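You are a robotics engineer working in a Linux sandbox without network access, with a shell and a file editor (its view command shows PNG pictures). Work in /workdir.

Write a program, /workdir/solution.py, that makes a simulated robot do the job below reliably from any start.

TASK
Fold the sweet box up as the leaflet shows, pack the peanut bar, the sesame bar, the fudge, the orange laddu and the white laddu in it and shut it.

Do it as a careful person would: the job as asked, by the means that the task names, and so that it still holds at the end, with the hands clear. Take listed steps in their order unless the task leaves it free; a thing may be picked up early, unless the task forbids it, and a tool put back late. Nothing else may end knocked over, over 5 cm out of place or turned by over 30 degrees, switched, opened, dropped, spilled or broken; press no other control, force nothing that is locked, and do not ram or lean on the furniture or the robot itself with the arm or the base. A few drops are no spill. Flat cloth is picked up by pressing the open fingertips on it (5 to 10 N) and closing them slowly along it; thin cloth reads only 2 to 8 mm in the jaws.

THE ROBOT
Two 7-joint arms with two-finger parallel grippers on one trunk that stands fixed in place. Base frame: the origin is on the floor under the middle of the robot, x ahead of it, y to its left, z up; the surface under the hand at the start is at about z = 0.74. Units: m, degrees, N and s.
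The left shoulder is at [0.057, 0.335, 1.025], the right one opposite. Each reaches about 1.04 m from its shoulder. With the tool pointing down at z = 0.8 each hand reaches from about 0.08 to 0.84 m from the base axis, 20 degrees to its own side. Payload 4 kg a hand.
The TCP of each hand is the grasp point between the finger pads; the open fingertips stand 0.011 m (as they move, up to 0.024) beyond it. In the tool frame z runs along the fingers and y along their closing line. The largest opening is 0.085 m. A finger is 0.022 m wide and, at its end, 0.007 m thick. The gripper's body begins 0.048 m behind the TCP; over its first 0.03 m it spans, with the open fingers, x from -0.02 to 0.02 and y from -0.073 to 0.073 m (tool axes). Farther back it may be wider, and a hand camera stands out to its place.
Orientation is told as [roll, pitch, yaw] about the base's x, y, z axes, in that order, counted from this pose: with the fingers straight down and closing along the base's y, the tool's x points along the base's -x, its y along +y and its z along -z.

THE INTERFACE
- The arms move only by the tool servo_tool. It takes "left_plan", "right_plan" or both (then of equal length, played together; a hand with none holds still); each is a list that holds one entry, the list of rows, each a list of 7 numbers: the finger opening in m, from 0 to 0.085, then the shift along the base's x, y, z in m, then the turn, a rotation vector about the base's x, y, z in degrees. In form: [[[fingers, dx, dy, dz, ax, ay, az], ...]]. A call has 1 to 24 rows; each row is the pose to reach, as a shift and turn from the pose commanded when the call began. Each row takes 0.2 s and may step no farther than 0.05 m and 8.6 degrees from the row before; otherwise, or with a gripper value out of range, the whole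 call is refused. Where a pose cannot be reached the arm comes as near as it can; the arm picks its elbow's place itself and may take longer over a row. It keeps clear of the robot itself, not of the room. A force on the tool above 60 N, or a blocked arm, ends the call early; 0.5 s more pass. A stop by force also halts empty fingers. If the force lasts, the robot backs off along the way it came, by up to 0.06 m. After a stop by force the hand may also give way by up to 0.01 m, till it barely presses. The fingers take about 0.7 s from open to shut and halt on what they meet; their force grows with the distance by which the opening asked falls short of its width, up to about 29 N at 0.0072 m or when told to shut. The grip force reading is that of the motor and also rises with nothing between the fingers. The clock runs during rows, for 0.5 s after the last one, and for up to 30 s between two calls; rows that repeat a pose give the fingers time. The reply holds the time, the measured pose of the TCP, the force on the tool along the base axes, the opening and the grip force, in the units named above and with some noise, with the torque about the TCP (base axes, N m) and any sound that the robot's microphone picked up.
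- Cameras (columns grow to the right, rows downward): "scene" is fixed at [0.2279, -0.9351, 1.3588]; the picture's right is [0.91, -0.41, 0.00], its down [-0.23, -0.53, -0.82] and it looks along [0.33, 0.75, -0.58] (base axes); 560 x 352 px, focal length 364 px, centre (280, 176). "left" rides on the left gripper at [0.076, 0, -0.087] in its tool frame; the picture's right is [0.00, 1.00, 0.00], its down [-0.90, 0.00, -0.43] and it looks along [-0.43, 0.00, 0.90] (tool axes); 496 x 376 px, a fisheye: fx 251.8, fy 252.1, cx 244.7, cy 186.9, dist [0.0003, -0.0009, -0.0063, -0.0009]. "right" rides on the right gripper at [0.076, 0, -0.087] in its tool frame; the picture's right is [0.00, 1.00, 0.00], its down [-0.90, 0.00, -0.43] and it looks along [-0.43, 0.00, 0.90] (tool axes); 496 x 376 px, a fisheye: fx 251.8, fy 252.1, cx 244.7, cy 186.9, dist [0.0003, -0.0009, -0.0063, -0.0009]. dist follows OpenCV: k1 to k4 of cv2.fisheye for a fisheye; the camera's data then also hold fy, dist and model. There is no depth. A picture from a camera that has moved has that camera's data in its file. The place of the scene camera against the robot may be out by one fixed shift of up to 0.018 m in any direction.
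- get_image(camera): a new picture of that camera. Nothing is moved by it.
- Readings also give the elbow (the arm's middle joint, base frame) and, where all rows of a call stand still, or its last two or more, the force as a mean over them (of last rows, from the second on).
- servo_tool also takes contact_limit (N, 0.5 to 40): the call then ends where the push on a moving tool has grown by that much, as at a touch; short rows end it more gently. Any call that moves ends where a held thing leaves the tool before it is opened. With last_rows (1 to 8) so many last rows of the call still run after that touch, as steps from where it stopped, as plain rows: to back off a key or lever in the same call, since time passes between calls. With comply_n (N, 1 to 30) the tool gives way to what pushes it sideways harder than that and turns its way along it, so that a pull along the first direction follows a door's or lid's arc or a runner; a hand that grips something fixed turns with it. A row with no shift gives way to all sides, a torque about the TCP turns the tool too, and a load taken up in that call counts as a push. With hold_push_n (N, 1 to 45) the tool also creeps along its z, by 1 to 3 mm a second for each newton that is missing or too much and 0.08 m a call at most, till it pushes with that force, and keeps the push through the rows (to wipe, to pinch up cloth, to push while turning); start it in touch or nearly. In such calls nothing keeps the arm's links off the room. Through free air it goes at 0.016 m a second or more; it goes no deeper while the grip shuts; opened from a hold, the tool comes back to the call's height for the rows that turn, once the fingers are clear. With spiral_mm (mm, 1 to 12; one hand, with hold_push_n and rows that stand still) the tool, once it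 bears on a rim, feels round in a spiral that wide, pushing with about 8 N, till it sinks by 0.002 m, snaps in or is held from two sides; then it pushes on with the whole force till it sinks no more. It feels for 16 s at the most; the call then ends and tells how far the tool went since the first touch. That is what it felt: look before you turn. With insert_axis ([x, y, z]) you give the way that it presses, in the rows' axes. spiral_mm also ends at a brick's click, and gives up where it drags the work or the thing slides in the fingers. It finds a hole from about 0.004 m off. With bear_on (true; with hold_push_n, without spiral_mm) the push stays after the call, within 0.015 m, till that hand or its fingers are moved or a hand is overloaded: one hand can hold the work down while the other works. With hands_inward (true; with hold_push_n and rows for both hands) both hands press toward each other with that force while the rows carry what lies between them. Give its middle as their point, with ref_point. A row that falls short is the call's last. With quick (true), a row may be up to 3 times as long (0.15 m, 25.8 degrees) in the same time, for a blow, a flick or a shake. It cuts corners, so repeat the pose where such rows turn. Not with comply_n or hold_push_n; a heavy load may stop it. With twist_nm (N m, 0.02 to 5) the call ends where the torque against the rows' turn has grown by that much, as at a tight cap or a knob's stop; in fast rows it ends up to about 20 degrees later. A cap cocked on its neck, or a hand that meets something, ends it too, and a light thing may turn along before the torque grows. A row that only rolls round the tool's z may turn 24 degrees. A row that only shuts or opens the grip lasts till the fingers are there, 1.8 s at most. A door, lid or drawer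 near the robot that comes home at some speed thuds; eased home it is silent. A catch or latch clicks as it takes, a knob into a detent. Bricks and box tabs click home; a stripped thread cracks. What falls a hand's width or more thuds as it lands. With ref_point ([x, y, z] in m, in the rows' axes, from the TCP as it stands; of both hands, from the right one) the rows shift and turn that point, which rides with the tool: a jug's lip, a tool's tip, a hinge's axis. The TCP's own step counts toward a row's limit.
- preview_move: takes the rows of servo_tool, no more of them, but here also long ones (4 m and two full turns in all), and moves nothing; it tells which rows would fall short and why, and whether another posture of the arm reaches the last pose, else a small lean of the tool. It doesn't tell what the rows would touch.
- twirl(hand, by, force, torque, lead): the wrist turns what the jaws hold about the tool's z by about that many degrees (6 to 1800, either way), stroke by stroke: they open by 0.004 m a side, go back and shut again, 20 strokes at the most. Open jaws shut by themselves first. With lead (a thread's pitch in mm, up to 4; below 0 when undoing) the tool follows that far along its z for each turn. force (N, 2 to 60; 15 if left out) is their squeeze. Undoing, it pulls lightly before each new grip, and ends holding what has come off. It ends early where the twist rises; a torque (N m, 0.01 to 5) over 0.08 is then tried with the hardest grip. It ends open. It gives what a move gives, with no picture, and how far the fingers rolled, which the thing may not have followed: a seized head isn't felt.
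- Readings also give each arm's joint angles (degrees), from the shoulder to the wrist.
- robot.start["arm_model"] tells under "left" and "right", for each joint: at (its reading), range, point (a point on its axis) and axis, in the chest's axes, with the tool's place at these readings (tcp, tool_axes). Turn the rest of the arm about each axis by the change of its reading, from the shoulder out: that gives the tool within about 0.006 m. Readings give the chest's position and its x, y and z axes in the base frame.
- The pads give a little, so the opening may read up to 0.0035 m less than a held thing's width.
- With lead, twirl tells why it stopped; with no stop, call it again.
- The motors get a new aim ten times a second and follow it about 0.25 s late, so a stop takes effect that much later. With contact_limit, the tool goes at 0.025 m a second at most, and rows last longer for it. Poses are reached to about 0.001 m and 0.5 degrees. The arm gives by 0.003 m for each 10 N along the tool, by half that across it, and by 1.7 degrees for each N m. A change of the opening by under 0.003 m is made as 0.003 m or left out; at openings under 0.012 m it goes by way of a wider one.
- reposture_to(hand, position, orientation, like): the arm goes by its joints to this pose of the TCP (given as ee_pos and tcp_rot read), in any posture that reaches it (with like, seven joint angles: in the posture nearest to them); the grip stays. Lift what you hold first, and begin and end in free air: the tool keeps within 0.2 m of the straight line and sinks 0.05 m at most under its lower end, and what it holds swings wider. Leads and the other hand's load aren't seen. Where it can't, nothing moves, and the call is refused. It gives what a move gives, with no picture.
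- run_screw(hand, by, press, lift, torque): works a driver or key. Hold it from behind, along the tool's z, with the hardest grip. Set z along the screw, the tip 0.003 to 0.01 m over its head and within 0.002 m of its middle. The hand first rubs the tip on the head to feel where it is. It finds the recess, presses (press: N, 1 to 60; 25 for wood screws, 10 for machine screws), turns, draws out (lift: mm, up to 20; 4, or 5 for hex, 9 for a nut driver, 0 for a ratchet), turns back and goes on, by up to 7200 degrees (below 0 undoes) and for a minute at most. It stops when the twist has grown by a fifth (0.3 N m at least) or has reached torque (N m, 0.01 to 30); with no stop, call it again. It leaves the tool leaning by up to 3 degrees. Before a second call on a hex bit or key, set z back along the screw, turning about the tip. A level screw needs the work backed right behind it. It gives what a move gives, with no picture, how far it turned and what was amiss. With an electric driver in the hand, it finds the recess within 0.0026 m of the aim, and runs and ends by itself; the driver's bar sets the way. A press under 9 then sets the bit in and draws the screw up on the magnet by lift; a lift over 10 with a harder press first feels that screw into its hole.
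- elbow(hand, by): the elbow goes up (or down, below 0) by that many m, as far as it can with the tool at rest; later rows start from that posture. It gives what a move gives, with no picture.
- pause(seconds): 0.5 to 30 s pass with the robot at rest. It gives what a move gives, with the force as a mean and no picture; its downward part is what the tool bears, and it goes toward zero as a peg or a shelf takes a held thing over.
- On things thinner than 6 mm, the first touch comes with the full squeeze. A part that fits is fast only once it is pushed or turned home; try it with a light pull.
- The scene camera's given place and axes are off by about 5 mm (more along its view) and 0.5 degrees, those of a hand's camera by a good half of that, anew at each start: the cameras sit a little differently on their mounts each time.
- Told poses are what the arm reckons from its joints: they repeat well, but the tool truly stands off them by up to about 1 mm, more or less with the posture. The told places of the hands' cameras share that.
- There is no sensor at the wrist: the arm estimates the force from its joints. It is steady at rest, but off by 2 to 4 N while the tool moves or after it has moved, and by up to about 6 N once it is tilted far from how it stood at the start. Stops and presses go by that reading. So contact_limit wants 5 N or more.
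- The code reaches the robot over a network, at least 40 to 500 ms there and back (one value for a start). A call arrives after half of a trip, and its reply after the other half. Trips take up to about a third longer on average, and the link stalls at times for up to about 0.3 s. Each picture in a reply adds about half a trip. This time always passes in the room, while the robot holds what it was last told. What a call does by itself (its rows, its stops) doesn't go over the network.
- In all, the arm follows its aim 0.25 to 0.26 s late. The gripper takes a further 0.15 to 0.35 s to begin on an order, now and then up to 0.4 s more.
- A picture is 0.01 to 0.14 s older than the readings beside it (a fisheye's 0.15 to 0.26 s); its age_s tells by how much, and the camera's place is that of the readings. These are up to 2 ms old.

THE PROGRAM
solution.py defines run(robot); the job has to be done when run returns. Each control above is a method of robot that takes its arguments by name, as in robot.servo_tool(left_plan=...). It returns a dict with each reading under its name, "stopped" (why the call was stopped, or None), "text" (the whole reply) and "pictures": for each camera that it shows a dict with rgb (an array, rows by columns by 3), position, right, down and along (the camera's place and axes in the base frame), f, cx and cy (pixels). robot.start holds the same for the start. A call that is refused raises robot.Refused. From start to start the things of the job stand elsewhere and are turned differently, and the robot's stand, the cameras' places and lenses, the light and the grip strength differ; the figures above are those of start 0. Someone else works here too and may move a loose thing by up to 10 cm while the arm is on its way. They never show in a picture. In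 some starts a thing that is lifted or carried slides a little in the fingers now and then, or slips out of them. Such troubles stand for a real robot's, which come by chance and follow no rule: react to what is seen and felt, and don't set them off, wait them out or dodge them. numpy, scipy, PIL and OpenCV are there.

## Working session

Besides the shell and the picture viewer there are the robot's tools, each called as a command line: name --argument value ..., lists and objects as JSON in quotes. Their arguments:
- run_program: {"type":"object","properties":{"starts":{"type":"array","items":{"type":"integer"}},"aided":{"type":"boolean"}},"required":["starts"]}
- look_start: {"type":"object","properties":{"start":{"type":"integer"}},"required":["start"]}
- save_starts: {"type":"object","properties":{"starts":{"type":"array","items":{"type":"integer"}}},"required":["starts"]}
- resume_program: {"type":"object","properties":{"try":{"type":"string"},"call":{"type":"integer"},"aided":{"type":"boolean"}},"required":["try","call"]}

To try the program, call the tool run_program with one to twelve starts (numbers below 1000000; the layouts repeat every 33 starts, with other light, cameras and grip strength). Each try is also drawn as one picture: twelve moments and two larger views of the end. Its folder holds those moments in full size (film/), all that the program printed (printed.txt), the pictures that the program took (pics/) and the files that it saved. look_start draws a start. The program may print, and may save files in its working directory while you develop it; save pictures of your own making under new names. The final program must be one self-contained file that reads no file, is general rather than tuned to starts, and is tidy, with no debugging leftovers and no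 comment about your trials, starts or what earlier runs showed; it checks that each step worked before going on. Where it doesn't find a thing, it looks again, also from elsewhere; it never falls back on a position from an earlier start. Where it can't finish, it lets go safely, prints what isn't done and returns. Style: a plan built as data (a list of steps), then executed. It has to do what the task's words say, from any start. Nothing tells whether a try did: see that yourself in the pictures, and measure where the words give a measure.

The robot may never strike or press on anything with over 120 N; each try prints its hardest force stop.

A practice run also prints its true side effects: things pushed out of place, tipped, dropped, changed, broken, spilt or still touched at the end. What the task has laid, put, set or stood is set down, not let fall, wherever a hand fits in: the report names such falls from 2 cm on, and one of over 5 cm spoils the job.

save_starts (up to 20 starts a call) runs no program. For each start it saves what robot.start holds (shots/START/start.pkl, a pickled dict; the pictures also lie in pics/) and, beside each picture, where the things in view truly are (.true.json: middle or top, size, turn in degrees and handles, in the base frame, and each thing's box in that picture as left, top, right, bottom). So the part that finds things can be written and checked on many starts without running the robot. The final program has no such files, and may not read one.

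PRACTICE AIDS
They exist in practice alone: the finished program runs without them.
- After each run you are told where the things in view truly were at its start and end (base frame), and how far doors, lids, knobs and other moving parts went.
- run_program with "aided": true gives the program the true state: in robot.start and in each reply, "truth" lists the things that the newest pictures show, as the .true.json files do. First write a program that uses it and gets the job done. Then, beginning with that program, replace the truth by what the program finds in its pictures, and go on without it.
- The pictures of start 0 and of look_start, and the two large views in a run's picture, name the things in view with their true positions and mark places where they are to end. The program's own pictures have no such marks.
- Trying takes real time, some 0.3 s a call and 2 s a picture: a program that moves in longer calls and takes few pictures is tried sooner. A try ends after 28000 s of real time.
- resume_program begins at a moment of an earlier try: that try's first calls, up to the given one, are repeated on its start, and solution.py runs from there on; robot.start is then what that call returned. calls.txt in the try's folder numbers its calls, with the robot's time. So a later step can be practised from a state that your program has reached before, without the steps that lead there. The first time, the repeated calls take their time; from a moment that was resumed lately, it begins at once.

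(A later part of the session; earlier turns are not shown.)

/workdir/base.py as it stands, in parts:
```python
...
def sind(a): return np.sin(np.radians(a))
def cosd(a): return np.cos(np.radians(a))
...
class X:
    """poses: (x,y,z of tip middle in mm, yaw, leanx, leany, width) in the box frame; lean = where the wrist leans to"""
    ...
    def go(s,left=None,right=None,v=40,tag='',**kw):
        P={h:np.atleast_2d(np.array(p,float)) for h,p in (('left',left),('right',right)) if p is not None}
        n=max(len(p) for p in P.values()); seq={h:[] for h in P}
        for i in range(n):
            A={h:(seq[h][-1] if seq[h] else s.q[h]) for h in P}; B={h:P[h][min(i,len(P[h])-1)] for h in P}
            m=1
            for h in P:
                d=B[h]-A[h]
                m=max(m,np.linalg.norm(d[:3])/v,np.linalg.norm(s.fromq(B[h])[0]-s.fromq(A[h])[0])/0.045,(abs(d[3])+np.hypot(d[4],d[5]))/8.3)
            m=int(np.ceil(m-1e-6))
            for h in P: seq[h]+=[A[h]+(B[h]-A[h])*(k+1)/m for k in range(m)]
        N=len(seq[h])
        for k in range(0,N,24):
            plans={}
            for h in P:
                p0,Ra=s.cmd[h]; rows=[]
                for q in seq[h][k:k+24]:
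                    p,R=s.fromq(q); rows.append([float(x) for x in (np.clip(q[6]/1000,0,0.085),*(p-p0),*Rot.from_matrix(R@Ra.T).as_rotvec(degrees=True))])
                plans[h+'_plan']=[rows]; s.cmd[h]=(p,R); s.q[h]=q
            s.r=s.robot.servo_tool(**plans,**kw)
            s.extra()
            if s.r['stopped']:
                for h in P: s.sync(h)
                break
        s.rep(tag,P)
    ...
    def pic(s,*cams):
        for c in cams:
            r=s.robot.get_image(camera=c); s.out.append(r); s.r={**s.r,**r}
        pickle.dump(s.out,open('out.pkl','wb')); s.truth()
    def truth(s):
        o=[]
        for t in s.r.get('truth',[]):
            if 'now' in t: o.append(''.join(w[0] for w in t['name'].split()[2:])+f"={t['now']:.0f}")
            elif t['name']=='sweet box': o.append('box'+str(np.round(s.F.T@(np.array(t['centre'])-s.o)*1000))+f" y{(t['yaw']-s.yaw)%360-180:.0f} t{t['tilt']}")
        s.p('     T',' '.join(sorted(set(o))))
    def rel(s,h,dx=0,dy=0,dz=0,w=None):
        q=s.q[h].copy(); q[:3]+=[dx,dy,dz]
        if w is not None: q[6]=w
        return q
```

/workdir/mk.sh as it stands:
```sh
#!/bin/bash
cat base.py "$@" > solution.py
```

resume_program --try "004_start0" --call 9 --aided true

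```text
start 0: the program ran to its end; ended at 36 s after 17 calls; force stops 0; side effects: wj box front is still touched; picture: runs/005_start0/film.png
truly, at the start (base frame, m): sweet box middle [0.576, -0.261, 0.741], turned -168.0 degrees; peanut bar middle [0.748, 0.195, 0.75], turned -121.0 degrees; sweet box inside top [0.576, -0.262, 0.743], turned -168.0 degrees; sesame bar middle [0.549, 0.277, 0.75], turned 161.0 degrees; fudge middle [0.521, 0.137, 0.751], turned 123.0 degrees; orange laddu middle [0.523, 0.026, 0.756], turned -5.0 degrees; white laddu middle [0.687, 0.113, 0.756], turned 163.0 degrees; sweet box front wall middle [0.551, -0.141, 0.741], turned to -0.0 degrees (shut 90.0, open 0.0); sweet box right front ear middle [0.437, -0.165, 0.741], turned to -0.0 degrees (shut 90.0, open 0.0); sweet box wall top middle [0.545, -0.113, 0.741], turned to -0.0 degrees (shut 90.0, open 0.0); sweet box right side middle [0.461, -0.285, 0.741], turned to 0.0 degrees (shut 90.0, open 0.0); sweet box inner wall middle [0.539, -0.085, 0.741], turned to 0.0 degrees (shut 90.0, open 0.0); sweet box left front ear middle [0.666, -0.117, 0.741], turned to -0.0 degrees (shut 90.0, open 0.0); sweet box left side middle [0.691, -0.237, 0.741], turned to 0.0 degrees (shut 90.0, open 0.0); sweet box back wall middle [0.601, -0.38, 0.741], turned to -0.0 degrees (shut 90.0, open 0.0); sweet box right back ear middle [0.486, -0.404, 0.741], turned to 0.0 degrees (shut 90.0, open 0.0)
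truly, at the end (base frame, m): sweet box middle [0.578, -0.261, 0.742], turned -168.0 degrees; peanut bar middle [0.748, 0.195, 0.75], turned -121.0 degrees; sweet box inside top [0.578, -0.263, 0.743], turned -168.0 degrees; sesame bar middle [0.549, 0.277, 0.75], turned 161.0 degrees; fudge middle [0.521, 0.137, 0.751], turned 123.0 degrees; orange laddu middle [0.523, 0.026, 0.756], turned -5.0 degrees; white laddu middle [0.687, 0.113, 0.756], turned 163.0 degrees; sweet box front wall middle [0.552, -0.142, 0.741], turned to 0.0 degrees (shut 90.0, open 0.0); sweet box wall top middle [0.546, -0.114, 0.741], turned to 0.0 degrees (shut 90.0, open 0.0); sweet box inner wall middle [0.54, -0.086, 0.742], turned to 0.0 degrees (shut 90.0, open 0.0); sweet box right side middle [0.464, -0.286, 0.742], turned to 1.3 degrees (shut 90.0, open 0.0); sweet box right front ear middle [0.438, -0.166, 0.742], turned to 0.3 degrees (shut 90.0, open 0.0); sweet box right back ear middle [0.489, -0.405, 0.742], turned to 0.0 degrees (shut 90.0, open 0.0); sweet box left front ear middle [0.667, -0.117, 0.742], turned to 0.4 degrees (shut 90.0, open 0.0); sweet box left side middle [0.693, -0.237, 0.742], turned to 0.0 degrees (shut 90.0, open 0.0); sweet box back wall middle [0.604, -0.381, 0.742], turned to -0.1 degrees (shut 90.0, open 0.0)
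truly, parts that move: sweet box front wall turns from 90 (shut) to 0 (open) degrees: -0 at the start, -0 to -0 on the way, 0 at the end; sweet box right front ear turns from 90 (shut) to 0 (open) degrees: -0 at the start, -0 to 0.3 on the way, 0.3 at the end; sweet box wall top turns from 90 (shut) to 0 (open) degrees: -0 at the start, -0 to -0 on the way, 0 at the end; sweet box right side turns from 90 (shut) to 0 (open) degrees: 0 at the start, 0 to 1.3 on the way, 1.3 at the end; sweet box inner wall turns from 90 (shut) to 0 (open) degrees: 0 at the start, 0 to 0 on the way, 0 at the end; sweet box left front ear turns from 90 (shut) to 0 (open) degrees: -0 at the start, -0 to 0.4 on the way, 0.4 at the end; sweet box left side turns from 90 (shut) to 0 (open) degrees: 0 at the start, 0 to 0 on the way, 0 at the end; sweet box back wall turns from 90 (shut) to 0 (open) degrees: -0 at the start, -0.1 to -0 on the way, -0.1 at the end
```

```bash
cd /workdir; cat $(ls -d runs/* | tail -1)/log.txt
```

```text
press t=14 L -20.0 109.7 3.3 |-0 -0 20 w0.0 fl(-2 4 13) fr(2 -1 0)
     T box[-0. -0.  2.] y0 t0 bw=-0 fw=-0 iw=0 lfe=0 ls=0 rbe=-0 rfe=0 rs=0 wt=0
x-149 t=15 fl(-2 4 13) R -149.6 -50.0 -0.2 |-90 0 0 w0.0 fr(0 -3 3)
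     T box[-0. -0.  2.] y0 t0 bw=-0 fw=-0 iw=0 lfe=0 ls=0 rbe=-0 rfe=0 rs=0 wt=0
x-147 t=15 fl(-2 4 13) R -148.4 -50.0 -0.2 |-90 0 0 w0.0 fr(-1 -2 3)
     T box[-0. -0.  2.] y0 t0 bw=-0 fw=-0 iw=0 lfe=0 ls=0 rbe=-0 rfe=0 rs=0 wt=0
x-146 t=16 fl(-1 4 13) R -148.2 -50.1 -0.2 |-90 0 0 w0.0 fr(-2 -2 4)
     T box[-0. -0.  2.] y0 t0 bw=-0 fw=-0 iw=0 lfe=0 ls=0 rbe=-0 rfe=0 rs=-0 wt=0
x-145 t=17 fl(-1 4 13) R -147.7 -50.2 -0.2 |-90 0 0 w0.0 fr(-3 -3 4)
     T box[ 1. -1.  1.] y0 t0 bw=-0 fw=-0 iw=0 lfe=0 ls=0 rbe=0 rfe=0 rs=-0 wt=0
arc10 t=18 fl(-0 3 12) R -143.5 -50.2 6.8 |-90 0 0 w0.0 fr(0 -2 -1)
     T box[ 2. -1.  2.] y0 t0 bw=-0 fw=0 iw=0 lfe=0 ls=0 rbe=0 rfe=0 rs=1 wt=0
     T box[ 2. -1.  2.] y0 t0 bw=-0 fw=0 iw=0 lfe=0 ls=0 rbe=0 rfe=0 rs=1 wt=0
arc30 t=19 fl(-1 3 12) R -138.8 -50.0 20.1 |-90 0 0 w0.0 fr(0 0 -0)
     T box[ 2. -1.  2.] y0 t0 bw=-0 fw=0 iw=0 lfe=0 ls=0 rbe=0 rfe=0 rs=1 wt=0
     T box[ 2. -1.  2.] y0 t0 bw=-0 fw=0 iw=0 lfe=0 ls=0 rbe=0 rfe=0 rs=1 wt=0
arc60 t=21 fl(-1 3 13) R -121.6 -50.1 31.2 |-90 0 0 w0.0 fr(-0 -2 -2)
     T box[ 2. -1.  2.] y0 t0 bw=-0 fw=0 iw=0 lfe=0 ls=0 rbe=0 rfe=0 rs=1 wt=0
     T box[ 2. -1.  2.] y0 t0 bw=-0 fw=0 iw=0 lfe=0 ls=0 rbe=0 rfe=0 rs=1 wt=0
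arc90 t=23 fl(-0 3 12) R -98.4 -50.1 31.3 |-90 0 0 w0.0 fr(-1 -2 1)
     T box[ 2. -1.  2.] y0 t0 bw=-0 fw=0 iw=0 lfe=0 ls=0 rbe=0 rfe=0 rs=1 wt=0
     T box[ 2. -1.  2.] y0 t0 bw=-0 fw=0 iw=0 lfe=0 ls=0 rbe=0 rfe=0 rs=1 wt=0
 t=25 fl(-0 3 12) R -158.5 -50.8 32.0 |-90 -0 0 w0.0 fr(1 -2 0)
     T box[ 2. -1.  2.] y0 t0 bw=-0 fw=0 iw=0 lfe=0 ls=0 rbe=0 rfe=0 rs=1 wt=0
     T box[ 2. -1.  2.] y0 t0 bw=-0 fw=0 iw=0 lfe=0 ls=0 rbe=0 rfe=0 rs=1 wt=0
```

```bash
cd /workdir; cat > e1.py <<'E'
def run(robot):
    x=X(robot,(0.5762,-0.2606,11.9))
    x.go(left=[50,30,60,180,0,0,60],right=[-152,10,60,-90,0,0,0],tag='above')
    x.go(left=[50,30,8,180,0,0,60],right=[-152,10,5,-90,0,0,0],tag='low')
    x.go(left=[50,30,-3,180,0,0,60],right=[-152,10,-1.5,-90,0,0,0],v=3,tag='press')
    x.pic('right')
    for a in (-147,-145): x.go(right=[a,10,-1,-90,0,0,0],tag=f'x{a}'); x.truth()
    def arc(a): return [-91.5-46.5*cosd(a)-7,10,-1+47*sind(a)-max(0,a-20)*0.2,-90,0,0,0]
    for a0,a1 in ((0,5),(5,10),(10,30),(30,60),(60,90)):
        x.go(right=[arc(a) for a in np.arange(a0+2.5,a1+1,2.5)],tag=f'arc{a1}'); x.truth()
    x.pic('right')
    x.go(right=x.rel('right',dx=-60),v=10); x.pic('right')
    x.r=robot.pause(seconds=5); x.truth()
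E
./mk.sh e1.py
```

```text
(no output)
```

run_program --starts '[0]' --aided true

```text
start 0: the program ran to its end; ended at 27 s after 15 calls; force stops 0; side effects: none; picture: runs/006_start0/film.png
truly, at the start (base frame, m): sweet box middle [0.576, -0.261, 0.741], turned -168.0 degrees; peanut bar middle [0.748, 0.195, 0.75], turned -121.0 degrees; sweet box inside top [0.576, -0.262, 0.743], turned -168.0 degrees; sesame bar middle [0.549, 0.277, 0.75], turned 161.0 degrees; fudge middle [0.521, 0.137, 0.751], turned 123.0 degrees; orange laddu middle [0.523, 0.026, 0.756], turned -5.0 degrees; white laddu middle [0.687, 0.113, 0.756], turned 163.0 degrees; sweet box front wall middle [0.551, -0.141, 0.741], turned to -0.0 degrees (shut 90.0, open 0.0); sweet box right front ear middle [0.437, -0.165, 0.741], turned to -0.0 degrees (shut 90.0, open 0.0); sweet box wall top middle [0.545, -0.113, 0.741], turned to -0.0 degrees (shut 90.0, open 0.0); sweet box right side middle [0.461, -0.285, 0.741], turned to 0.0 degrees (shut 90.0, open 0.0); sweet box inner wall middle [0.539, -0.085, 0.741], turned to 0.0 degrees (shut 90.0, open 0.0); sweet box left front ear middle [0.666, -0.117, 0.741], turned to -0.0 degrees (shut 90.0, open 0.0); sweet box left side middle [0.691, -0.237, 0.741], turned to 0.0 degrees (shut 90.0, open 0.0); sweet box back wall middle [0.601, -0.38, 0.741], turned to -0.0 degrees (shut 90.0, open 0.0); sweet box right back ear middle [0.486, -0.404, 0.741], turned to 0.0 degrees (shut 90.0, open 0.0)
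truly, at the end (base frame, m): sweet box middle [0.576, -0.261, 0.741], turned -168.0 degrees; peanut bar middle [0.748, 0.195, 0.75], turned -121.0 degrees; sweet box inside top [0.576, -0.262, 0.743], turned -168.0 degrees; sesame bar middle [0.549, 0.277, 0.75], turned 161.0 degrees; fudge middle [0.521, 0.137, 0.751], turned 123.0 degrees; orange laddu middle [0.523, 0.026, 0.756], turned -5.0 degrees; white laddu middle [0.687, 0.113, 0.756], turned 163.0 degrees; sweet box front wall middle [0.551, -0.141, 0.741], turned to -0.0 degrees (shut 90.0, open 0.0); sweet box left front ear middle [0.666, -0.117, 0.741], turned to -0.0 degrees (shut 90.0, open 0.0); sweet box wall top middle [0.545, -0.113, 0.741], turned to -0.0 degrees (shut 90.0, open 0.0); sweet box right side middle [0.461, -0.285, 0.741], turned to 0.0 degrees (shut 90.0, open 0.0); sweet box inner wall middle [0.539, -0.085, 0.741], turned to 0.0 degrees (shut 90.0, open 0.0); sweet box left side middle [0.691, -0.237, 0.741], turned to 0.0 degrees (shut 90.0, open 0.0); sweet box right front ear middle [0.437, -0.165, 0.741], turned to -0.0 degrees (shut 90.0, open 0.0); sweet box right back ear middle [0.486, -0.404, 0.741], turned to 0.0 degrees (shut 90.0, open 0.0); sweet box back wall middle [0.601, -0.38, 0.741], turned to -0.0 degrees (shut 90.0, open 0.0)
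truly, parts that move: sweet box front wall turns from 90 (shut) to 0 (open) degrees: -0 at the start, -0 to -0 on the way, -0 at the end; sweet box right front ear turns from 90 (shut) to 0 (open) degrees: -0 at the start, -0 to -0 on the way, -0 at the end; sweet box wall top turns from 90 (shut) to 0 (open) degrees: -0 at the start, -0 to -0 on the way, -0 at the end; sweet box right side turns from 90 (shut) to 0 (open) degrees: 0 at the start, 0 to 0 on the way, 0 at the end; sweet box inner wall turns from 90 (shut) to 0 (open) degrees: 0 at the start, 0 to 0 on the way, 0 at the end; sweet box left front ear turns from 90 (shut) to 0 (open) degrees: -0 at the start, -0 to -0 on the way, -0 at the end; sweet box left side turns from 90 (shut) to 0 (open) degrees: 0 at the start, 0 to 0 on the way, 0 at the end; sweet box back wall turns from 90 (shut) to 0 (open) degrees: -0 at the start, -0 to -0 on the way, -0 at the end
```

```bash
cd /workdir; cat $(ls -d runs/* | tail -1)/log.txt
```

```text
   !! left hand out of reach, approached as far as the arm can: row 21 (row 21: joint 4 at its end (1 is at the shoulder); short by 0.012 m and 4.0 degrees)
above t=5 L 55.0 106.5 84.6 |152 -0 0 w63.2 fl(-0 0 0) R -139.9 18.9 85.9 |-80 0 0 w10.8 fr(0 -1 0)
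low t=6 L 54.6 106.7 31.5 |152 -0 0 w59.9 fl(-0 -0 0) R -139.5 19.0 31.0 |-80 0 0 w0.0 fr(1 -1 1)
press t=8 L 55.1 105.9 20.3 |152 -0 0 w59.9 fl(-1 0 1) R -139.8 18.9 24.6 |-80 0 0 w0.0 fr(-0 -1 0)
     T box[-0. -0.  1.] y0 t0 bw=-0 fw=-0 iw=0 lfe=-0 ls=0 rbe=0 rfe=-0 rs=0 wt=-0
x-147 t=9 fl(-1 0 1) R -134.4 19.0 25.0 |-80 0 0 w0.0 fr(-0 -1 -0)
     T box[-0. -0.  1.] y0 t0 bw=-0 fw=-0 iw=0 lfe=-0 ls=0 rbe=0 rfe=-0 rs=0 wt=-0
x-145 t=10 fl(-1 0 1) R -133.0 19.5 25.4 |-80 0 0 w0.0 fr(1 -2 -1)
     T box[-0. -0.  1.] y0 t0 bw=-0 fw=-0 iw=0 lfe=-0 ls=0 rbe=0 rfe=-0 rs=0 wt=-0
arc5 t=10 fl(-1 0 1) R -132.6 18.8 29.3 |-80 0 0 w0.0 fr(1 -1 -2)
     T box[-0. -0.  1.] y0 t0 bw=-0 fw=-0 iw=0 lfe=-0 ls=0 rbe=0 rfe=-0 rs=0 wt=-0
arc10 t=11 fl(-1 0 1) R -132.0 18.7 33.4 |-80 0 0 w0.0 fr(-0 -2 -1)
     T box[-0. -0.  1.] y0 t0 bw=-0 fw=-0 iw=0 lfe=-0 ls=0 rbe=0 rfe=-0 rs=0 wt=-0
arc30 t=14 fl(-1 0 1) R -126.5 18.3 47.2 |-80 0 0 w0.0 fr(0 0 -1)
     T box[-0. -0.  1.] y0 t0 bw=-0 fw=-0 iw=0 lfe=-0 ls=0 rbe=0 rfe=-0 rs=0 wt=-0
arc60 t=17 fl(-1 0 1) R -109.1 18.7 57.9 |-80 0 0 w0.0 fr(-0 -0 0)
     T box[-0. -0.  1.] y0 t0 bw=-0 fw=-0 iw=0 lfe=-0 ls=0 rbe=0 rfe=-0 rs=0 wt=-0
arc90 t=20 fl(-1 0 1) R -86.0 19.2 57.9 |-80 0 0 w0.0 fr(1 -1 -0)
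     T box[-0. -0.  1.] y0 t0 bw=-0 fw=-0 iw=0 lfe=-0 ls=0 rbe=0 rfe=-0 rs=0 wt=-0
     T box[-0. -0.  1.] y0 t0 bw=-0 fw=-0 iw=0 lfe=-0 ls=0 rbe=0 rfe=-0 rs=0 wt=-0
 t=21 fl(-1 0 1) R -145.8 18.5 58.8 |-80 0 0 w0.0 fr(1 -2 0)
     T box[-0. -0.  1.] y0 t0 bw=-0 fw=-0 iw=0 lfe=-0 ls=0 rbe=0 rfe=-0 rs=0 wt=-0
     T box[-0. -0.  1.] y0 t0 bw=-0 fw=-0 iw=0 lfe=-0 ls=0 rbe=0 rfe=-0 rs=0 wt=-0
```

```bash
cd /workdir; python3 - <<'E'
s=open('base.py').read()
s=s.replace("if s.r['stopped']:","if s.r['stopped'] or 'out of reach' in s.r['text']:")
open('base.py','w').write(s)
s=open('e1.py').read()
s=s.replace("[50,30,60,180,0,0,60]","[20,20,60,0,5,25,0]").replace("[50,30,8,180,0,0,60]","[20,20,12,0,5,25,0]").replace("[50,30,-3,180,0,0,60]","[20,20,-2,0,5,25,0]")
s=s.replace(",10,60,-90",",20,60,-90").replace(",10,5,-90",",20,5,-90").replace(",10,-1",",20,-1")
open('e1.py','w').write(s)
E
./mk.sh e1.py
```

```text
(no output)
```

run_program --starts '[0]' --aided true

```text
start 0: the program ran to its end; ended at 25 s after 15 calls; force stops 0; side effects: wj box is still touched; picture: runs/007_start0/film.png
truly, at the start (base frame, m): sweet box middle [0.576, -0.261, 0.741], turned -168.0 degrees; peanut bar middle [0.748, 0.195, 0.75], turned -121.0 degrees; sweet box inside top [0.576, -0.262, 0.743], turned -168.0 degrees; sesame bar middle [0.549, 0.277, 0.75], turned 161.0 degrees; fudge middle [0.521, 0.137, 0.751], turned 123.0 degrees; orange laddu middle [0.523, 0.026, 0.756], turned -5.0 degrees; white laddu middle [0.687, 0.113, 0.756], turned 163.0 degrees; sweet box front wall middle [0.551, -0.141, 0.741], turned to -0.0 degrees (shut 90.0, open 0.0); sweet box right front ear middle [0.437, -0.165, 0.741], turned to -0.0 degrees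 (shut 90.0, open 0.0); sweet box wall top middle [0.545, -0.113, 0.741], turned to -0.0 degrees (shut 90.0, open 0.0); sweet box right side middle [0.461, -0.285, 0.741], turned to 0.0 degrees (shut 90.0, open 0.0); sweet box inner wall middle [0.539, -0.085, 0.741], turned to 0.0 degrees (shut 90.0, open 0.0); sweet box left front ear middle [0.666, -0.117, 0.741], turned to -0.0 degrees (shut 90.0, open 0.0); sweet box left side middle [0.691, -0.237, 0.741], turned to 0.0 degrees (shut 90.0, open 0.0); sweet box back wall middle [0.601, -0.38, 0.741], turned to -0.0 degrees (shut 90.0, open 0.0); sweet box right back ear middle [0.486, -0.404, 0.741], turned to 0.0 degrees (shut 90.0, open 0.0)
truly, at the end (base frame, m): sweet box middle [0.578, -0.261, 0.741], turned -168.0 degrees; peanut bar middle [0.748, 0.195, 0.75], turned -121.0 degrees; sweet box inside top [0.578, -0.263, 0.743], turned -168.0 degrees; sesame bar middle [0.549, 0.277, 0.75], turned 161.0 degrees; fudge middle [0.521, 0.137, 0.751], turned 123.0 degrees; orange laddu middle [0.523, 0.026, 0.756], turned -5.0 degrees; white laddu middle [0.687, 0.113, 0.756], turned 163.0 degrees; sweet box right side middle [0.463, -0.285, 0.742], turned to 0.9 degrees (shut 90.0, open 0.0); sweet box front wall middle [0.553, -0.141, 0.742], turned to 0.0 degrees (shut 90.0, open 0.0); sweet box left side middle [0.693, -0.237, 0.742], turned to 0.0 degrees (shut 90.0, open 0.0); sweet box right front ear middle [0.439, -0.165, 0.742], turned to 0.0 degrees (shut 90.0, open 0.0); sweet box wall top middle [0.547, -0.113, 0.742], turned to -0.0 degrees (shut 90.0, open 0.0); sweet box left front ear middle [0.668, -0.117, 0.742], turned to 0.0 degrees (shut 90.0, open 0.0); sweet box inner wall middle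 [0.542, -0.085, 0.742], turned to -0.0 degrees (shut 90.0, open 0.0); sweet box back wall middle [0.603, -0.381, 0.741], turned to 0.0 degrees (shut 90.0, open 0.0); sweet box right back ear middle [0.488, -0.404, 0.742], turned to 0.0 degrees (shut 90.0, open 0.0)
truly, parts that move: sweet box front wall turns from 90 (shut) to 0 (open) degrees: -0 at the start, -0 to -0 on the way, 0 at the end; sweet box right front ear turns from 90 (shut) to 0 (open) degrees: -0 at the start, -0 to -0 on the way, 0 at the end; sweet box wall top turns from 90 (shut) to 0 (open) degrees: -0 at the start, -0 to -0 on the way, -0 at the end; sweet box right side turns from 90 (shut) to 0 (open) degrees: 0 at the start, 0 to 2.6 on the way, 0.9 at the end; sweet box inner wall turns from 90 (shut) to 0 (open) degrees: 0 at the start, 0 to 0 on the way, -0 at the end; sweet box left front ear turns from 90 (shut) to 0 (open) degrees: -0 at the start, -0 to -0 on the way, 0 at the end; sweet box left side turns from 90 (shut) to 0 (open) degrees: 0 at the start, 0 to 0 on the way, 0 at the end; sweet box back wall turns from 90 (shut) to 0 (open) degrees: -0 at the start, -0 to -0 on the way, 0 at the end
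```

```bash
cd /workdir; cat $(ls -d runs/* | tail -1)/log.txt
```

```text
above t=3 L 20.6 20.3 59.9 |0 5 25 w0.0 fl(-2 1 -1) R -152.4 19.8 59.6 |-90 0 0 w0.0 fr(1 -1 -0)
low t=4 L 20.4 20.5 11.8 |0 5 25 w0.0 fl(-1 -0 1) R -152.6 20.0 4.2 |-90 0 0 w0.0 fr(1 -1 1)
press t=6 L 20.1 19.0 4.3 |0 5 25 w0.0 fl(-2 1 6) R -151.8 20.1 -0.2 |-90 -0 0 w0.0 fr(-1 -1 3)
     T box[-0. -0.  1.] y0 t0 bw=0 fw=0 iw=-0 lfe=0 ls=0 rbe=0 rfe=0 rs=0 wt=-0
x-147 t=7 fl(-2 1 7) R -148.7 20.1 -0.4 |-90 0 0 w0.0 fr(-2 0 4)
     T box[-0. -0.  1.] y0 t0 bw=0 fw=0 iw=-0 lfe=0 ls=0 rbe=0 rfe=0 rs=0 wt=-0
x-145 t=8 fl(-1 1 6) R -148.2 19.8 -0.3 |-90 0 0 w0.0 fr(-5 -0 4)
     T box[-0. -0.  1.] y0 t0 bw=0 fw=0 iw=-0 lfe=0 ls=0 rbe=0 rfe=0 rs=-0 wt=-0
arc5 t=8 fl(-2 0 6) R -146.0 19.3 2.7 |-90 0 0 w0.0 fr(-3 -1 -2)
     T box[ 2. -1.  1.] y0 t0 bw=-0 fw=0 iw=-0 lfe=0 ls=0 rbe=0 rfe=0 rs=3 wt=-0
arc10 t=10 fl(-2 0 7) R -144.2 19.8 7.3 |-90 -0 0 w0.0 fr(1 -3 -1)
     T box[ 2. -1.  1.] y0 t0 bw=0 fw=0 iw=-0 lfe=0 ls=0 rbe=0 rfe=0 rs=1 wt=-0
arc30 t=12 fl(-2 0 6) R -138.8 20.1 20.6 |-90 -0 0 w0.0 fr(0 -1 -1)
     T box[ 2. -1.  1.] y0 t0 bw=0 fw=0 iw=-0 lfe=0 ls=0 rbe=0 rfe=0 rs=1 wt=-0
arc60 t=15 fl(-2 0 6) R -121.4 20.2 31.7 |-90 -0 0 w0.0 fr(1 -2 -0)
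     T box[ 2. -1.  1.] y0 t0 bw=0 fw=0 iw=-0 lfe=0 ls=0 rbe=0 rfe=0 rs=1 wt=-0
arc90 t=18 fl(-2 0 6) R -98.9 19.6 32.2 |-90 -0 0 w0.0 fr(-0 -1 0)
     T box[ 2. -1.  1.] y0 t0 bw=0 fw=0 iw=-0 lfe=0 ls=0 rbe=0 rfe=0 rs=1 wt=-0
     T box[ 2. -1.  1.] y0 t0 bw=0 fw=0 iw=-0 lfe=0 ls=0 rbe=0 rfe=0 rs=1 wt=-0
 t=20 fl(-2 0 6) R -158.8 19.2 32.6 |-90 -0 0 w0.0 fr(1 -1 -0)
     T box[ 2. -1.  1.] y0 t0 bw=0 fw=0 iw=-0 lfe=0 ls=0 rbe=0 rfe=0 rs=1 wt=-0
     T box[ 2. -1.  1.] y0 t0 bw=0 fw=0 iw=-0 lfe=0 ls=0 rbe=0 rfe=0 rs=1 wt=-0
```

```bash
cd /workdir; cat > e1.py <<'E'
def run(robot):
    x=X(robot,(0.5762,-0.2606,11.9))
    x.go(left=[20,20,60,90,5,25,0],right=[-160,20,60,-90,0,0,0],tag='above')
    x.go(left=[20,20,12,90,5,25,0],right=[-160,20,5,-90,0,0,0],tag='low')
    x.go(left=[20,20,1,90,5,25,0],v=3,tag='press')
    x.pic('right')
    def ang(): return [t['now'] for t in x.r['truth'] if t['name']=='sweet box right side'][0]
    for yaw,lean,d in ((-90,0,5),(-90,-5,5),(0,0,3),(0,-3,3),(0,5,3)):
        hw=6.5 if yaw==-90 else 11
        z0=hw*abs(sind(lean))
        x.go(right=[[-152-hw,20,10,yaw,lean,0,0],[-146-hw,20,z0-1,yaw,lean,0,0]],tag=f'== {yaw} {lean} {d}')
        x.go(right=[-142-hw+d,20,z0-1,yaw,lean,0,0],v=2,tag='push')
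        for a in (3,6,9,12):
            x.go(right=[-91.5-50.5*cosd(a)-hw+d,20,z0-1+50.5*sind(a),yaw,lean,0,0],v=2,tag=f'a{a}'); x.truth()
        if ang()>8: break
    x.pic('right')
E
./mk.sh e1.py
```

```text
(no output)
```

run_program --starts '[0]' --aided true

```text
start 0: the program ran to its end; ended at 42 s after 35 calls; force stops 0; side effects: wj box is still touched; picture: runs/008_start0/film.png
truly, at the start (base frame, m): sweet box middle [0.576, -0.261, 0.741], turned -168.0 degrees; peanut bar middle [0.748, 0.195, 0.75], turned -121.0 degrees; sweet box inside top [0.576, -0.262, 0.743], turned -168.0 degrees; sesame bar middle [0.549, 0.277, 0.75], turned 161.0 degrees; fudge middle [0.521, 0.137, 0.751], turned 123.0 degrees; orange laddu middle [0.523, 0.026, 0.756], turned -5.0 degrees; white laddu middle [0.687, 0.113, 0.756], turned 163.0 degrees; sweet box front wall middle [0.551, -0.141, 0.741], turned to -0.0 degrees (shut 90.0, open 0.0); sweet box right front ear middle [0.437, -0.165, 0.741], turned to -0.0 degrees (shut 90.0, open 0.0); sweet box wall top middle [0.545, -0.113, 0.741], turned to -0.0 degrees (shut 90.0, open 0.0); sweet box right side middle [0.461, -0.285, 0.741], turned to 0.0 degrees (shut 90.0, open 0.0); sweet box inner wall middle [0.539, -0.085, 0.741], turned to 0.0 degrees (shut 90.0, open 0.0); sweet box left front ear middle [0.666, -0.117, 0.741], turned to -0.0 degrees (shut 90.0, open 0.0); sweet box left side middle [0.691, -0.237, 0.741], turned to 0.0 degrees (shut 90.0, open 0.0); sweet box back wall middle [0.601, -0.38, 0.741], turned to -0.0 degrees (shut 90.0, open 0.0); sweet box right back ear middle [0.486, -0.404, 0.741], turned to 0.0 degrees (shut 90.0, open 0.0)
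truly, at the end (base frame, m): sweet box middle [0.579, -0.26, 0.741], turned -168.0 degrees; peanut bar middle [0.748, 0.195, 0.75], turned -121.0 degrees; sweet box inside top [0.579, -0.262, 0.743], turned -168.0 degrees; sesame bar middle [0.549, 0.277, 0.75], turned 161.0 degrees; fudge middle [0.521, 0.137, 0.751], turned 123.0 degrees; orange laddu middle [0.523, 0.026, 0.756], turned -5.0 degrees; white laddu middle [0.687, 0.113, 0.756], turned 163.0 degrees; sweet box right side middle [0.464, -0.284, 0.742], turned to 1.3 degrees (shut 90.0, open 0.0); sweet box front wall middle [0.554, -0.141, 0.742], turned to 0.0 degrees (shut 90.0, open 0.0); sweet box left side middle [0.693, -0.237, 0.742], turned to 0.0 degrees (shut 90.0, open 0.0); sweet box right front ear middle [0.439, -0.164, 0.742], turned to 0.0 degrees (shut 90.0, open 0.0); sweet box wall top middle [0.548, -0.112, 0.742], turned to -0.0 degrees (shut 90.0, open 0.0); sweet box left front ear middle [0.669, -0.117, 0.742], turned to 0.0 degrees (shut 90.0, open 0.0); sweet box right back ear middle [0.488, -0.403, 0.742], turned to 0.0 degrees (shut 90.0, open 0.0); sweet box inner wall middle [0.543, -0.085, 0.742], turned to -0.0 degrees (shut 90.0, open 0.0); sweet box back wall middle [0.603, -0.38, 0.741], turned to 0.0 degrees (shut 90.0, open 0.0)
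truly, parts that move: sweet box front wall turns from 90 (shut) to 0 (open) degrees: -0 at the start, -0 to -0 on the way, 0 at the end; sweet box right front ear turns from 90 (shut) to 0 (open) degrees: -0 at the start, -0 to -0 on the way, 0 at the end; sweet box wall top turns from 90 (shut) to 0 (open) degrees: -0 at the start, -0 to -0 on the way, -0 at the end; sweet box right side turns from 90 (shut) to 0 (open) degrees: 0 at the start, 0 to 3.3 on the way, 1.3 at the end; sweet box inner wall turns from 90 (shut) to 0 (open) degrees: 0 at the start, 0 to 0 on the way, -0 at the end; sweet box left front ear turns from 90 (shut) to 0 (open) degrees: -0 at the start, -0 to -0 on the way, 0 at the end; sweet box left side turns from 90 (shut) to 0 (open) degrees: 0 at the start, 0 to 0 on the way, 0 at the end; sweet box back wall turns from 90 (shut) to 0 (open) degrees: -0 at the start, -0 to -0 on the way, 0 at the end
```

```bash
cd /workdir; cat $(ls -d runs/* | tail -1)/log.txt
```

```text
above t=4 L 20.9 21.8 60.9 |90 5 25 w0.0 fl(-2 -0 1) R -160.0 20.5 60.6 |-90 0 -0 w0.0 fr(-0 -0 -1)
low t=6 L 20.8 21.1 12.6 |90 5 25 w0.0 fl(-1 -0 -1) R -159.2 20.1 5.7 |-90 0 -0 w0.0 fr(-0 0 0)
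press t=8 L 21.2 20.2 7.1 |90 5 25 w0.0 fl(-1 1 6) fr(-0 -0 0)
     T box[-0. -0.  1.] y0 t0 bw=0 fw=0 iw=-0 lfe=0 ls=0 rbe=0 rfe=0 rs=0 wt=-0
== -90 0 5 t=9 fl(-1 1 6) R -152.3 20.8 -0.3 |-90 0 -0 w0.0 fr(-1 -1 0)
push t=10 fl(-1 -0 6) R -146.5 19.5 -0.3 |-90 0 -0 w0.0 fr(-3 -2 0)
a3 t=11 fl(-0 0 6) R -145.4 19.7 1.1 |-90 0 -0 w0.0 fr(-4 -2 -2)
     T box[3. 0. 1.] y0 t0 bw=0 fw=0 iw=-0 lfe=0 ls=0 rbe=0 rfe=0 rs=1 wt=-0
a6 t=12 fl(-0 0 6) R -145.3 19.8 2.6 |-90 0 -0 w0.0 fr(-2 -2 -2)
     T box[3. 0. 1.] y0 t0 bw=0 fw=0 iw=-0 lfe=0 ls=0 rbe=0 rfe=0 rs=3 wt=-0
a9 t=13 fl(-0 0 6) R -142.7 19.8 7.0 |-90 0 -0 w0.0 fr(1 -1 -2)
     T box[3. 0. 1.] y0 t0 bw=0 fw=0 iw=-0 lfe=0 ls=0 rbe=0 rfe=0 rs=1 wt=-0
a12 t=14 fl(-0 0 6) R -143.3 19.9 9.6 |-90 0 -0 w0.0 fr(0 -1 -2)
     T box[3. 0. 1.] y0 t0 bw=0 fw=0 iw=-0 lfe=0 ls=0 rbe=0 rfe=0 rs=1 wt=-0
== -90 -5 5 t=15 fl(-0 0 6) R -152.5 19.8 0.1 |-90 -5 -0 w0.0 fr(1 -1 -0)
push t=17 fl(-0 0 6) R -145.5 19.5 -0.0 |-90 -5 -0 w0.0 fr(-3 -1 0)
a3 t=18 fl(-0 0 6) R -145.2 19.6 1.3 |-90 -5 -0 w0.0 fr(-3 -1 -1)
     T box[3. 0. 1.] y0 t0 bw=0 fw=0 iw=-0 lfe=0 ls=0 rbe=0 rfe=0 rs=2 wt=-0
a6 t=19 fl(-0 0 6) R -143.2 20.2 4.7 |-90 -5 -0 w0.0 fr(0 -1 -1)
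     T box[3. 0. 1.] y0 t0 bw=0 fw=0 iw=-0 lfe=0 ls=0 rbe=0 rfe=0 rs=1 wt=-0
a9 t=20 fl(-0 0 6) R -143.5 20.0 7.6 |-90 -5 -0 w0.0 fr(0 -1 -2)
     T box[3. 0. 1.] y0 t0 bw=0 fw=0 iw=-0 lfe=0 ls=0 rbe=0 rfe=0 rs=1 wt=-0
a12 t=21 fl(-0 0 6) R -142.7 19.4 10.5 |-90 -5 -0 w0.0 fr(0 -1 -2)
     T box[3. 0. 1.] y0 t0 bw=0 fw=0 iw=-0 lfe=0 ls=0 rbe=0 rfe=0 rs=1 wt=-0
== 0 0 3 t=24 fl(-0 0 6) R -157.2 19.6 -0.4 |0 0 -0 w0.0 fr(-0 0 3)
push t=26 fl(-0 0 6) R -151.6 19.8 -0.3 |0 0 -0 w0.0 fr(-2 -1 4)
a3 t=26 fl(-0 0 6) R -150.7 20.3 1.8 |0 -0 -0 w0.0 fr(0 -1 -1)
     T box[3. 0. 1.] y0 t0 bw=0 fw=0 iw=-0 lfe=0 ls=0 rbe=0 rfe=0 rs=1 wt=-0
a6 t=28 fl(-0 0 6) R -150.0 19.6 4.4 |0 -0 -0 w0.0 fr(1 -1 -1)
     T box[3. 0. 1.] y0 t0 bw=0 fw=0 iw=-0 lfe=0 ls=0 rbe=0 rfe=0 rs=1 wt=-0
a9 t=29 fl(-0 0 6) R -149.7 19.5 6.8 |0 -0 -0 w0.0 fr(2 -2 -1)
     T box[3. 0. 1.] y0 t0 bw=0 fw=0 iw=-0 lfe=0 ls=0 rbe=0 rfe=0 rs=1 wt=-0
a12 t=30 fl(-0 0 6) R -149.1 19.3 9.4 |0 -0 -0 w0.0 fr(1 -2 0)
     T box[3. 0. 1.] y0 t0 bw=0 fw=0 iw=-0 lfe=0 ls=0 rbe=0 rfe=0 rs=1 wt=-0
== 0 -3 3 t=30 fl(-0 0 6) R -157.4 20.2 0.3 |0 -3 -0 w0.0 fr(-1 1 3)
push t=32 fl(-0 0 6) R -151.3 19.9 -0.1 |0 -3 0 w0.0 fr(-4 0 4)
a3 t=33 fl(-0 0 6) R -150.5 19.8 2.6 |0 -3 0 w0.0 fr(-0 -1 -1)
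     T box[3. 0. 1.] y0 t0 bw=0 fw=0 iw=-0 lfe=0 ls=0 rbe=0 rfe=0 rs=1 wt=-0
a6 t=34 fl(-0 0 6) R -150.5 19.7 4.8 |0 -3 0 w0.0 fr(1 -1 -2)
     T box[3. 0. 1.] y0 t0 bw=0 fw=0 iw=-0 lfe=0 ls=0 rbe=0 rfe=0 rs=1 wt=-0
a9 t=35 fl(-0 0 6) R -149.9 19.7 7.7 |0 -3 -0 w0.0 fr(1 -2 -2)
     T box[3. 0. 1.] y0 t0 bw=0 fw=0 iw=-0 lfe=0 ls=0 rbe=0 rfe=0 rs=1 wt=-0
a12 t=36 fl(-0 0 6) R -149.2 19.2 10.5 |0 -3 0 w0.0 fr(1 -2 -1)
     T box[3. 0. 1.] y0 t0 bw=0 fw=0 iw=-0 lfe=0 ls=0 rbe=0 rfe=0 rs=1 wt=-0
== 0 5 3 t=37 fl(-0 0 6) R -158.3 20.2 0.7 |0 5 0 w0.0 fr(-2 -1 3)
push t=38 fl(-0 0 6) R -151.5 19.9 0.5 |0 5 0 w0.0 fr(-3 -1 2)
a3 t=39 fl(-0 0 6) R -150.7 20.1 2.2 |0 5 0 w0.0 fr(-1 -2 -1)
     T box[3. 0. 1.] y0 t0 bw=-0 fw=0 iw=-0 lfe=0 ls=0 rbe=0 rfe=0 rs=1 wt=-0
a6 t=40 fl(-0 0 6) R -150.5 19.3 4.5 |0 5 0 w0.0 fr(-2 -1 -1)
     T box[3. 0. 1.] y0 t0 bw=0 fw=0 iw=-0 lfe=0 ls=0 rbe=0 rfe=0 rs=2 wt=-0
a9 t=41 fl(-0 0 6) R -149.4 19.4 7.2 |0 5 0 w0.0 fr(0 -1 -1)
     T box[3. 0. 1.] y0 t0 bw=0 fw=0 iw=-0 lfe=0 ls=0 rbe=0 rfe=0 rs=1 wt=-0
a12 t=42 fl(-0 0 6) R -149.4 20.3 10.2 |0 5 0 w0.0 fr(1 -1 -1)
     T box[3. 0. 1.] y0 t0 bw=0 fw=0 iw=-0 lfe=0 ls=0 rbe=0 rfe=0 rs=1 wt=-0
     T box[3. 0. 1.] y0 t0 bw=0 fw=0 iw=-0 lfe=0 ls=0 rbe=0 rfe=0 rs=1 wt=-0
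```

```bash
cd /workdir; cat >> base.py <<'E'
    def f(s,h): return s.F.T@s.r[h+'_contact_force']
    def press(s,h,d,F,k=1.6,n=4,tag='press'):
        d=np.array(d,float)
        for _ in range(n):
            e=F+s.f(h)@d
            if abs(e)<max(1.5,0.12*F): break
            q=s.q[h].copy(); q[:3]+=d*np.clip(e/k,-10,10); s.go(**{h:q},v=4,tag=tag)
    def ang(s,n): return ([t['now'] for t in s.r['truth'] if t['name']=='sweet box '+n]+[None])[0]
E
cat > e1.py <<'E'
def run(robot):
    x=X(robot,(0.5762,-0.2606,11.9))
    x.press('left',(0,0,-1),25,k=1.3)
    x.pic('right')
    for yaw,lean,F in ((-90,0,10),(0,0,10),(0,5,12)):
        hw=6.5 if yaw==-90 else 11
        z0=hw*abs(sind(lean))
        x.go(right=[[-152-hw,20,10,yaw,lean,0,0],[-146-hw,20,z0-1,yaw,lean,0,0]],tag=f'== {yaw} {lean} {F}')
        x.go(right=[-142-hw+2,20,z0-1,yaw,lean,0,0],v=2,tag='push')
        x.press('right',(1,0,0),F)
        d=x.q['right'][0]+142+hw
        for a in (3,6,9,12,16,20):
            x.go(right=[-91.5-50.5*cosd(a)-hw+d,20,z0-1+50.5*sind(a),yaw,lean,0,0],v=2,tag=f'a{a}'); x.truth()
            if a>8 and x.ang('right side')<3: break
        if x.ang('right side')>8: break
    x.pic('right')
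E
./mk.sh e1.py
```

```text
(no output)
```

resume_program --try "008_start0" --call 3 --aided true

```text
start 0: the program ran to its end; ended at 43 s after 35 calls; force stops 0; side effects: wj box is still touched; picture: runs/009_start0/film.png
truly, at the start (base frame, m): sweet box middle [0.576, -0.261, 0.741], turned -168.0 degrees; peanut bar middle [0.748, 0.195, 0.75], turned -121.0 degrees; sweet box inside top [0.576, -0.262, 0.743], turned -168.0 degrees; sesame bar middle [0.549, 0.277, 0.75], turned 161.0 degrees; fudge middle [0.521, 0.137, 0.751], turned 123.0 degrees; orange laddu middle [0.523, 0.026, 0.756], turned -5.0 degrees; white laddu middle [0.687, 0.113, 0.756], turned 163.0 degrees; sweet box front wall middle [0.551, -0.141, 0.741], turned to -0.0 degrees (shut 90.0, open 0.0); sweet box right front ear middle [0.437, -0.165, 0.741], turned to -0.0 degrees (shut 90.0, open 0.0); sweet box wall top middle [0.545, -0.113, 0.741], turned to -0.0 degrees (shut 90.0, open 0.0); sweet box right side middle [0.461, -0.285, 0.741], turned to 0.0 degrees (shut 90.0, open 0.0); sweet box inner wall middle [0.539, -0.085, 0.741], turned to 0.0 degrees (shut 90.0, open 0.0); sweet box left front ear middle [0.666, -0.117, 0.741], turned to -0.0 degrees (shut 90.0, open 0.0); sweet box left side middle [0.691, -0.237, 0.741], turned to 0.0 degrees (shut 90.0, open 0.0); sweet box back wall middle [0.601, -0.38, 0.741], turned to -0.0 degrees (shut 90.0, open 0.0); sweet box right back ear middle [0.486, -0.404, 0.741], turned to 0.0 degrees (shut 90.0, open 0.0)
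truly, at the end (base frame, m): sweet box middle [0.584, -0.262, 0.741], turned -168.0 degrees; peanut bar middle [0.748, 0.195, 0.75], turned -121.0 degrees; sweet box inside top [0.584, -0.264, 0.743], turned -168.0 degrees; sesame bar middle [0.549, 0.277, 0.75], turned 161.0 degrees; fudge middle [0.521, 0.137, 0.751], turned 123.0 degrees; orange laddu middle [0.523, 0.026, 0.756], turned -5.0 degrees; white laddu middle [0.687, 0.113, 0.756], turned 163.0 degrees; sweet box right side middle [0.469, -0.286, 0.742], turned to 0.0 degrees (shut 90.0, open 0.0); sweet box front wall middle [0.559, -0.142, 0.742], turned to 0.0 degrees (shut 90.0, open 0.0); sweet box left side middle [0.699, -0.239, 0.742], turned to 0.0 degrees (shut 90.0, open 0.0); sweet box right front ear middle [0.445, -0.166, 0.742], turned to 0.0 degrees (shut 90.0, open 0.0); sweet box wall top middle [0.554, -0.114, 0.742], turned to -0.0 degrees (shut 90.0, open 0.0); sweet box left front ear middle [0.674, -0.119, 0.742], turned to 0.0 degrees (shut 90.0, open 0.0); sweet box right back ear middle [0.494, -0.405, 0.742], turned to 0.0 degrees (shut 90.0, open 0.0); sweet box inner wall middle [0.548, -0.086, 0.742], turned to -0.0 degrees (shut 90.0, open 0.0); sweet box back wall middle [0.608, -0.382, 0.741], turned to 0.0 degrees (shut 90.0, open 0.0)
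truly, parts that move: sweet box front wall turns from 90 (shut) to 0 (open) degrees: -0 at the start, -0 to -0 on the way, 0 at the end; sweet box right front ear turns from 90 (shut) to 0 (open) degrees: -0 at the start, -0 to -0 on the way, 0 at the end; sweet box wall top turns from 90 (shut) to 0 (open) degrees: -0 at the start, -0 to -0 on the way, -0 at the end; sweet box right side turns from 90 (shut) to 0 (open) degrees: 0 at the start, 0 to 10.6 on the way, 0 at the end; sweet box inner wall turns from 90 (shut) to 0 (open) degrees: 0 at the start, 0 to 0 on the way, -0 at the end; sweet box left front ear turns from 90 (shut) to 0 (open) degrees: -0 at the start, -0 to -0 on the way, 0 at the end; sweet box left side turns from 90 (shut) to 0 (open) degrees: 0 at the start, 0 to 0 on the way, 0 at the end; sweet box back wall turns from 90 (shut) to 0 (open) degrees: -0 at the start, -0 to -0 on the way, 0 at the end
```

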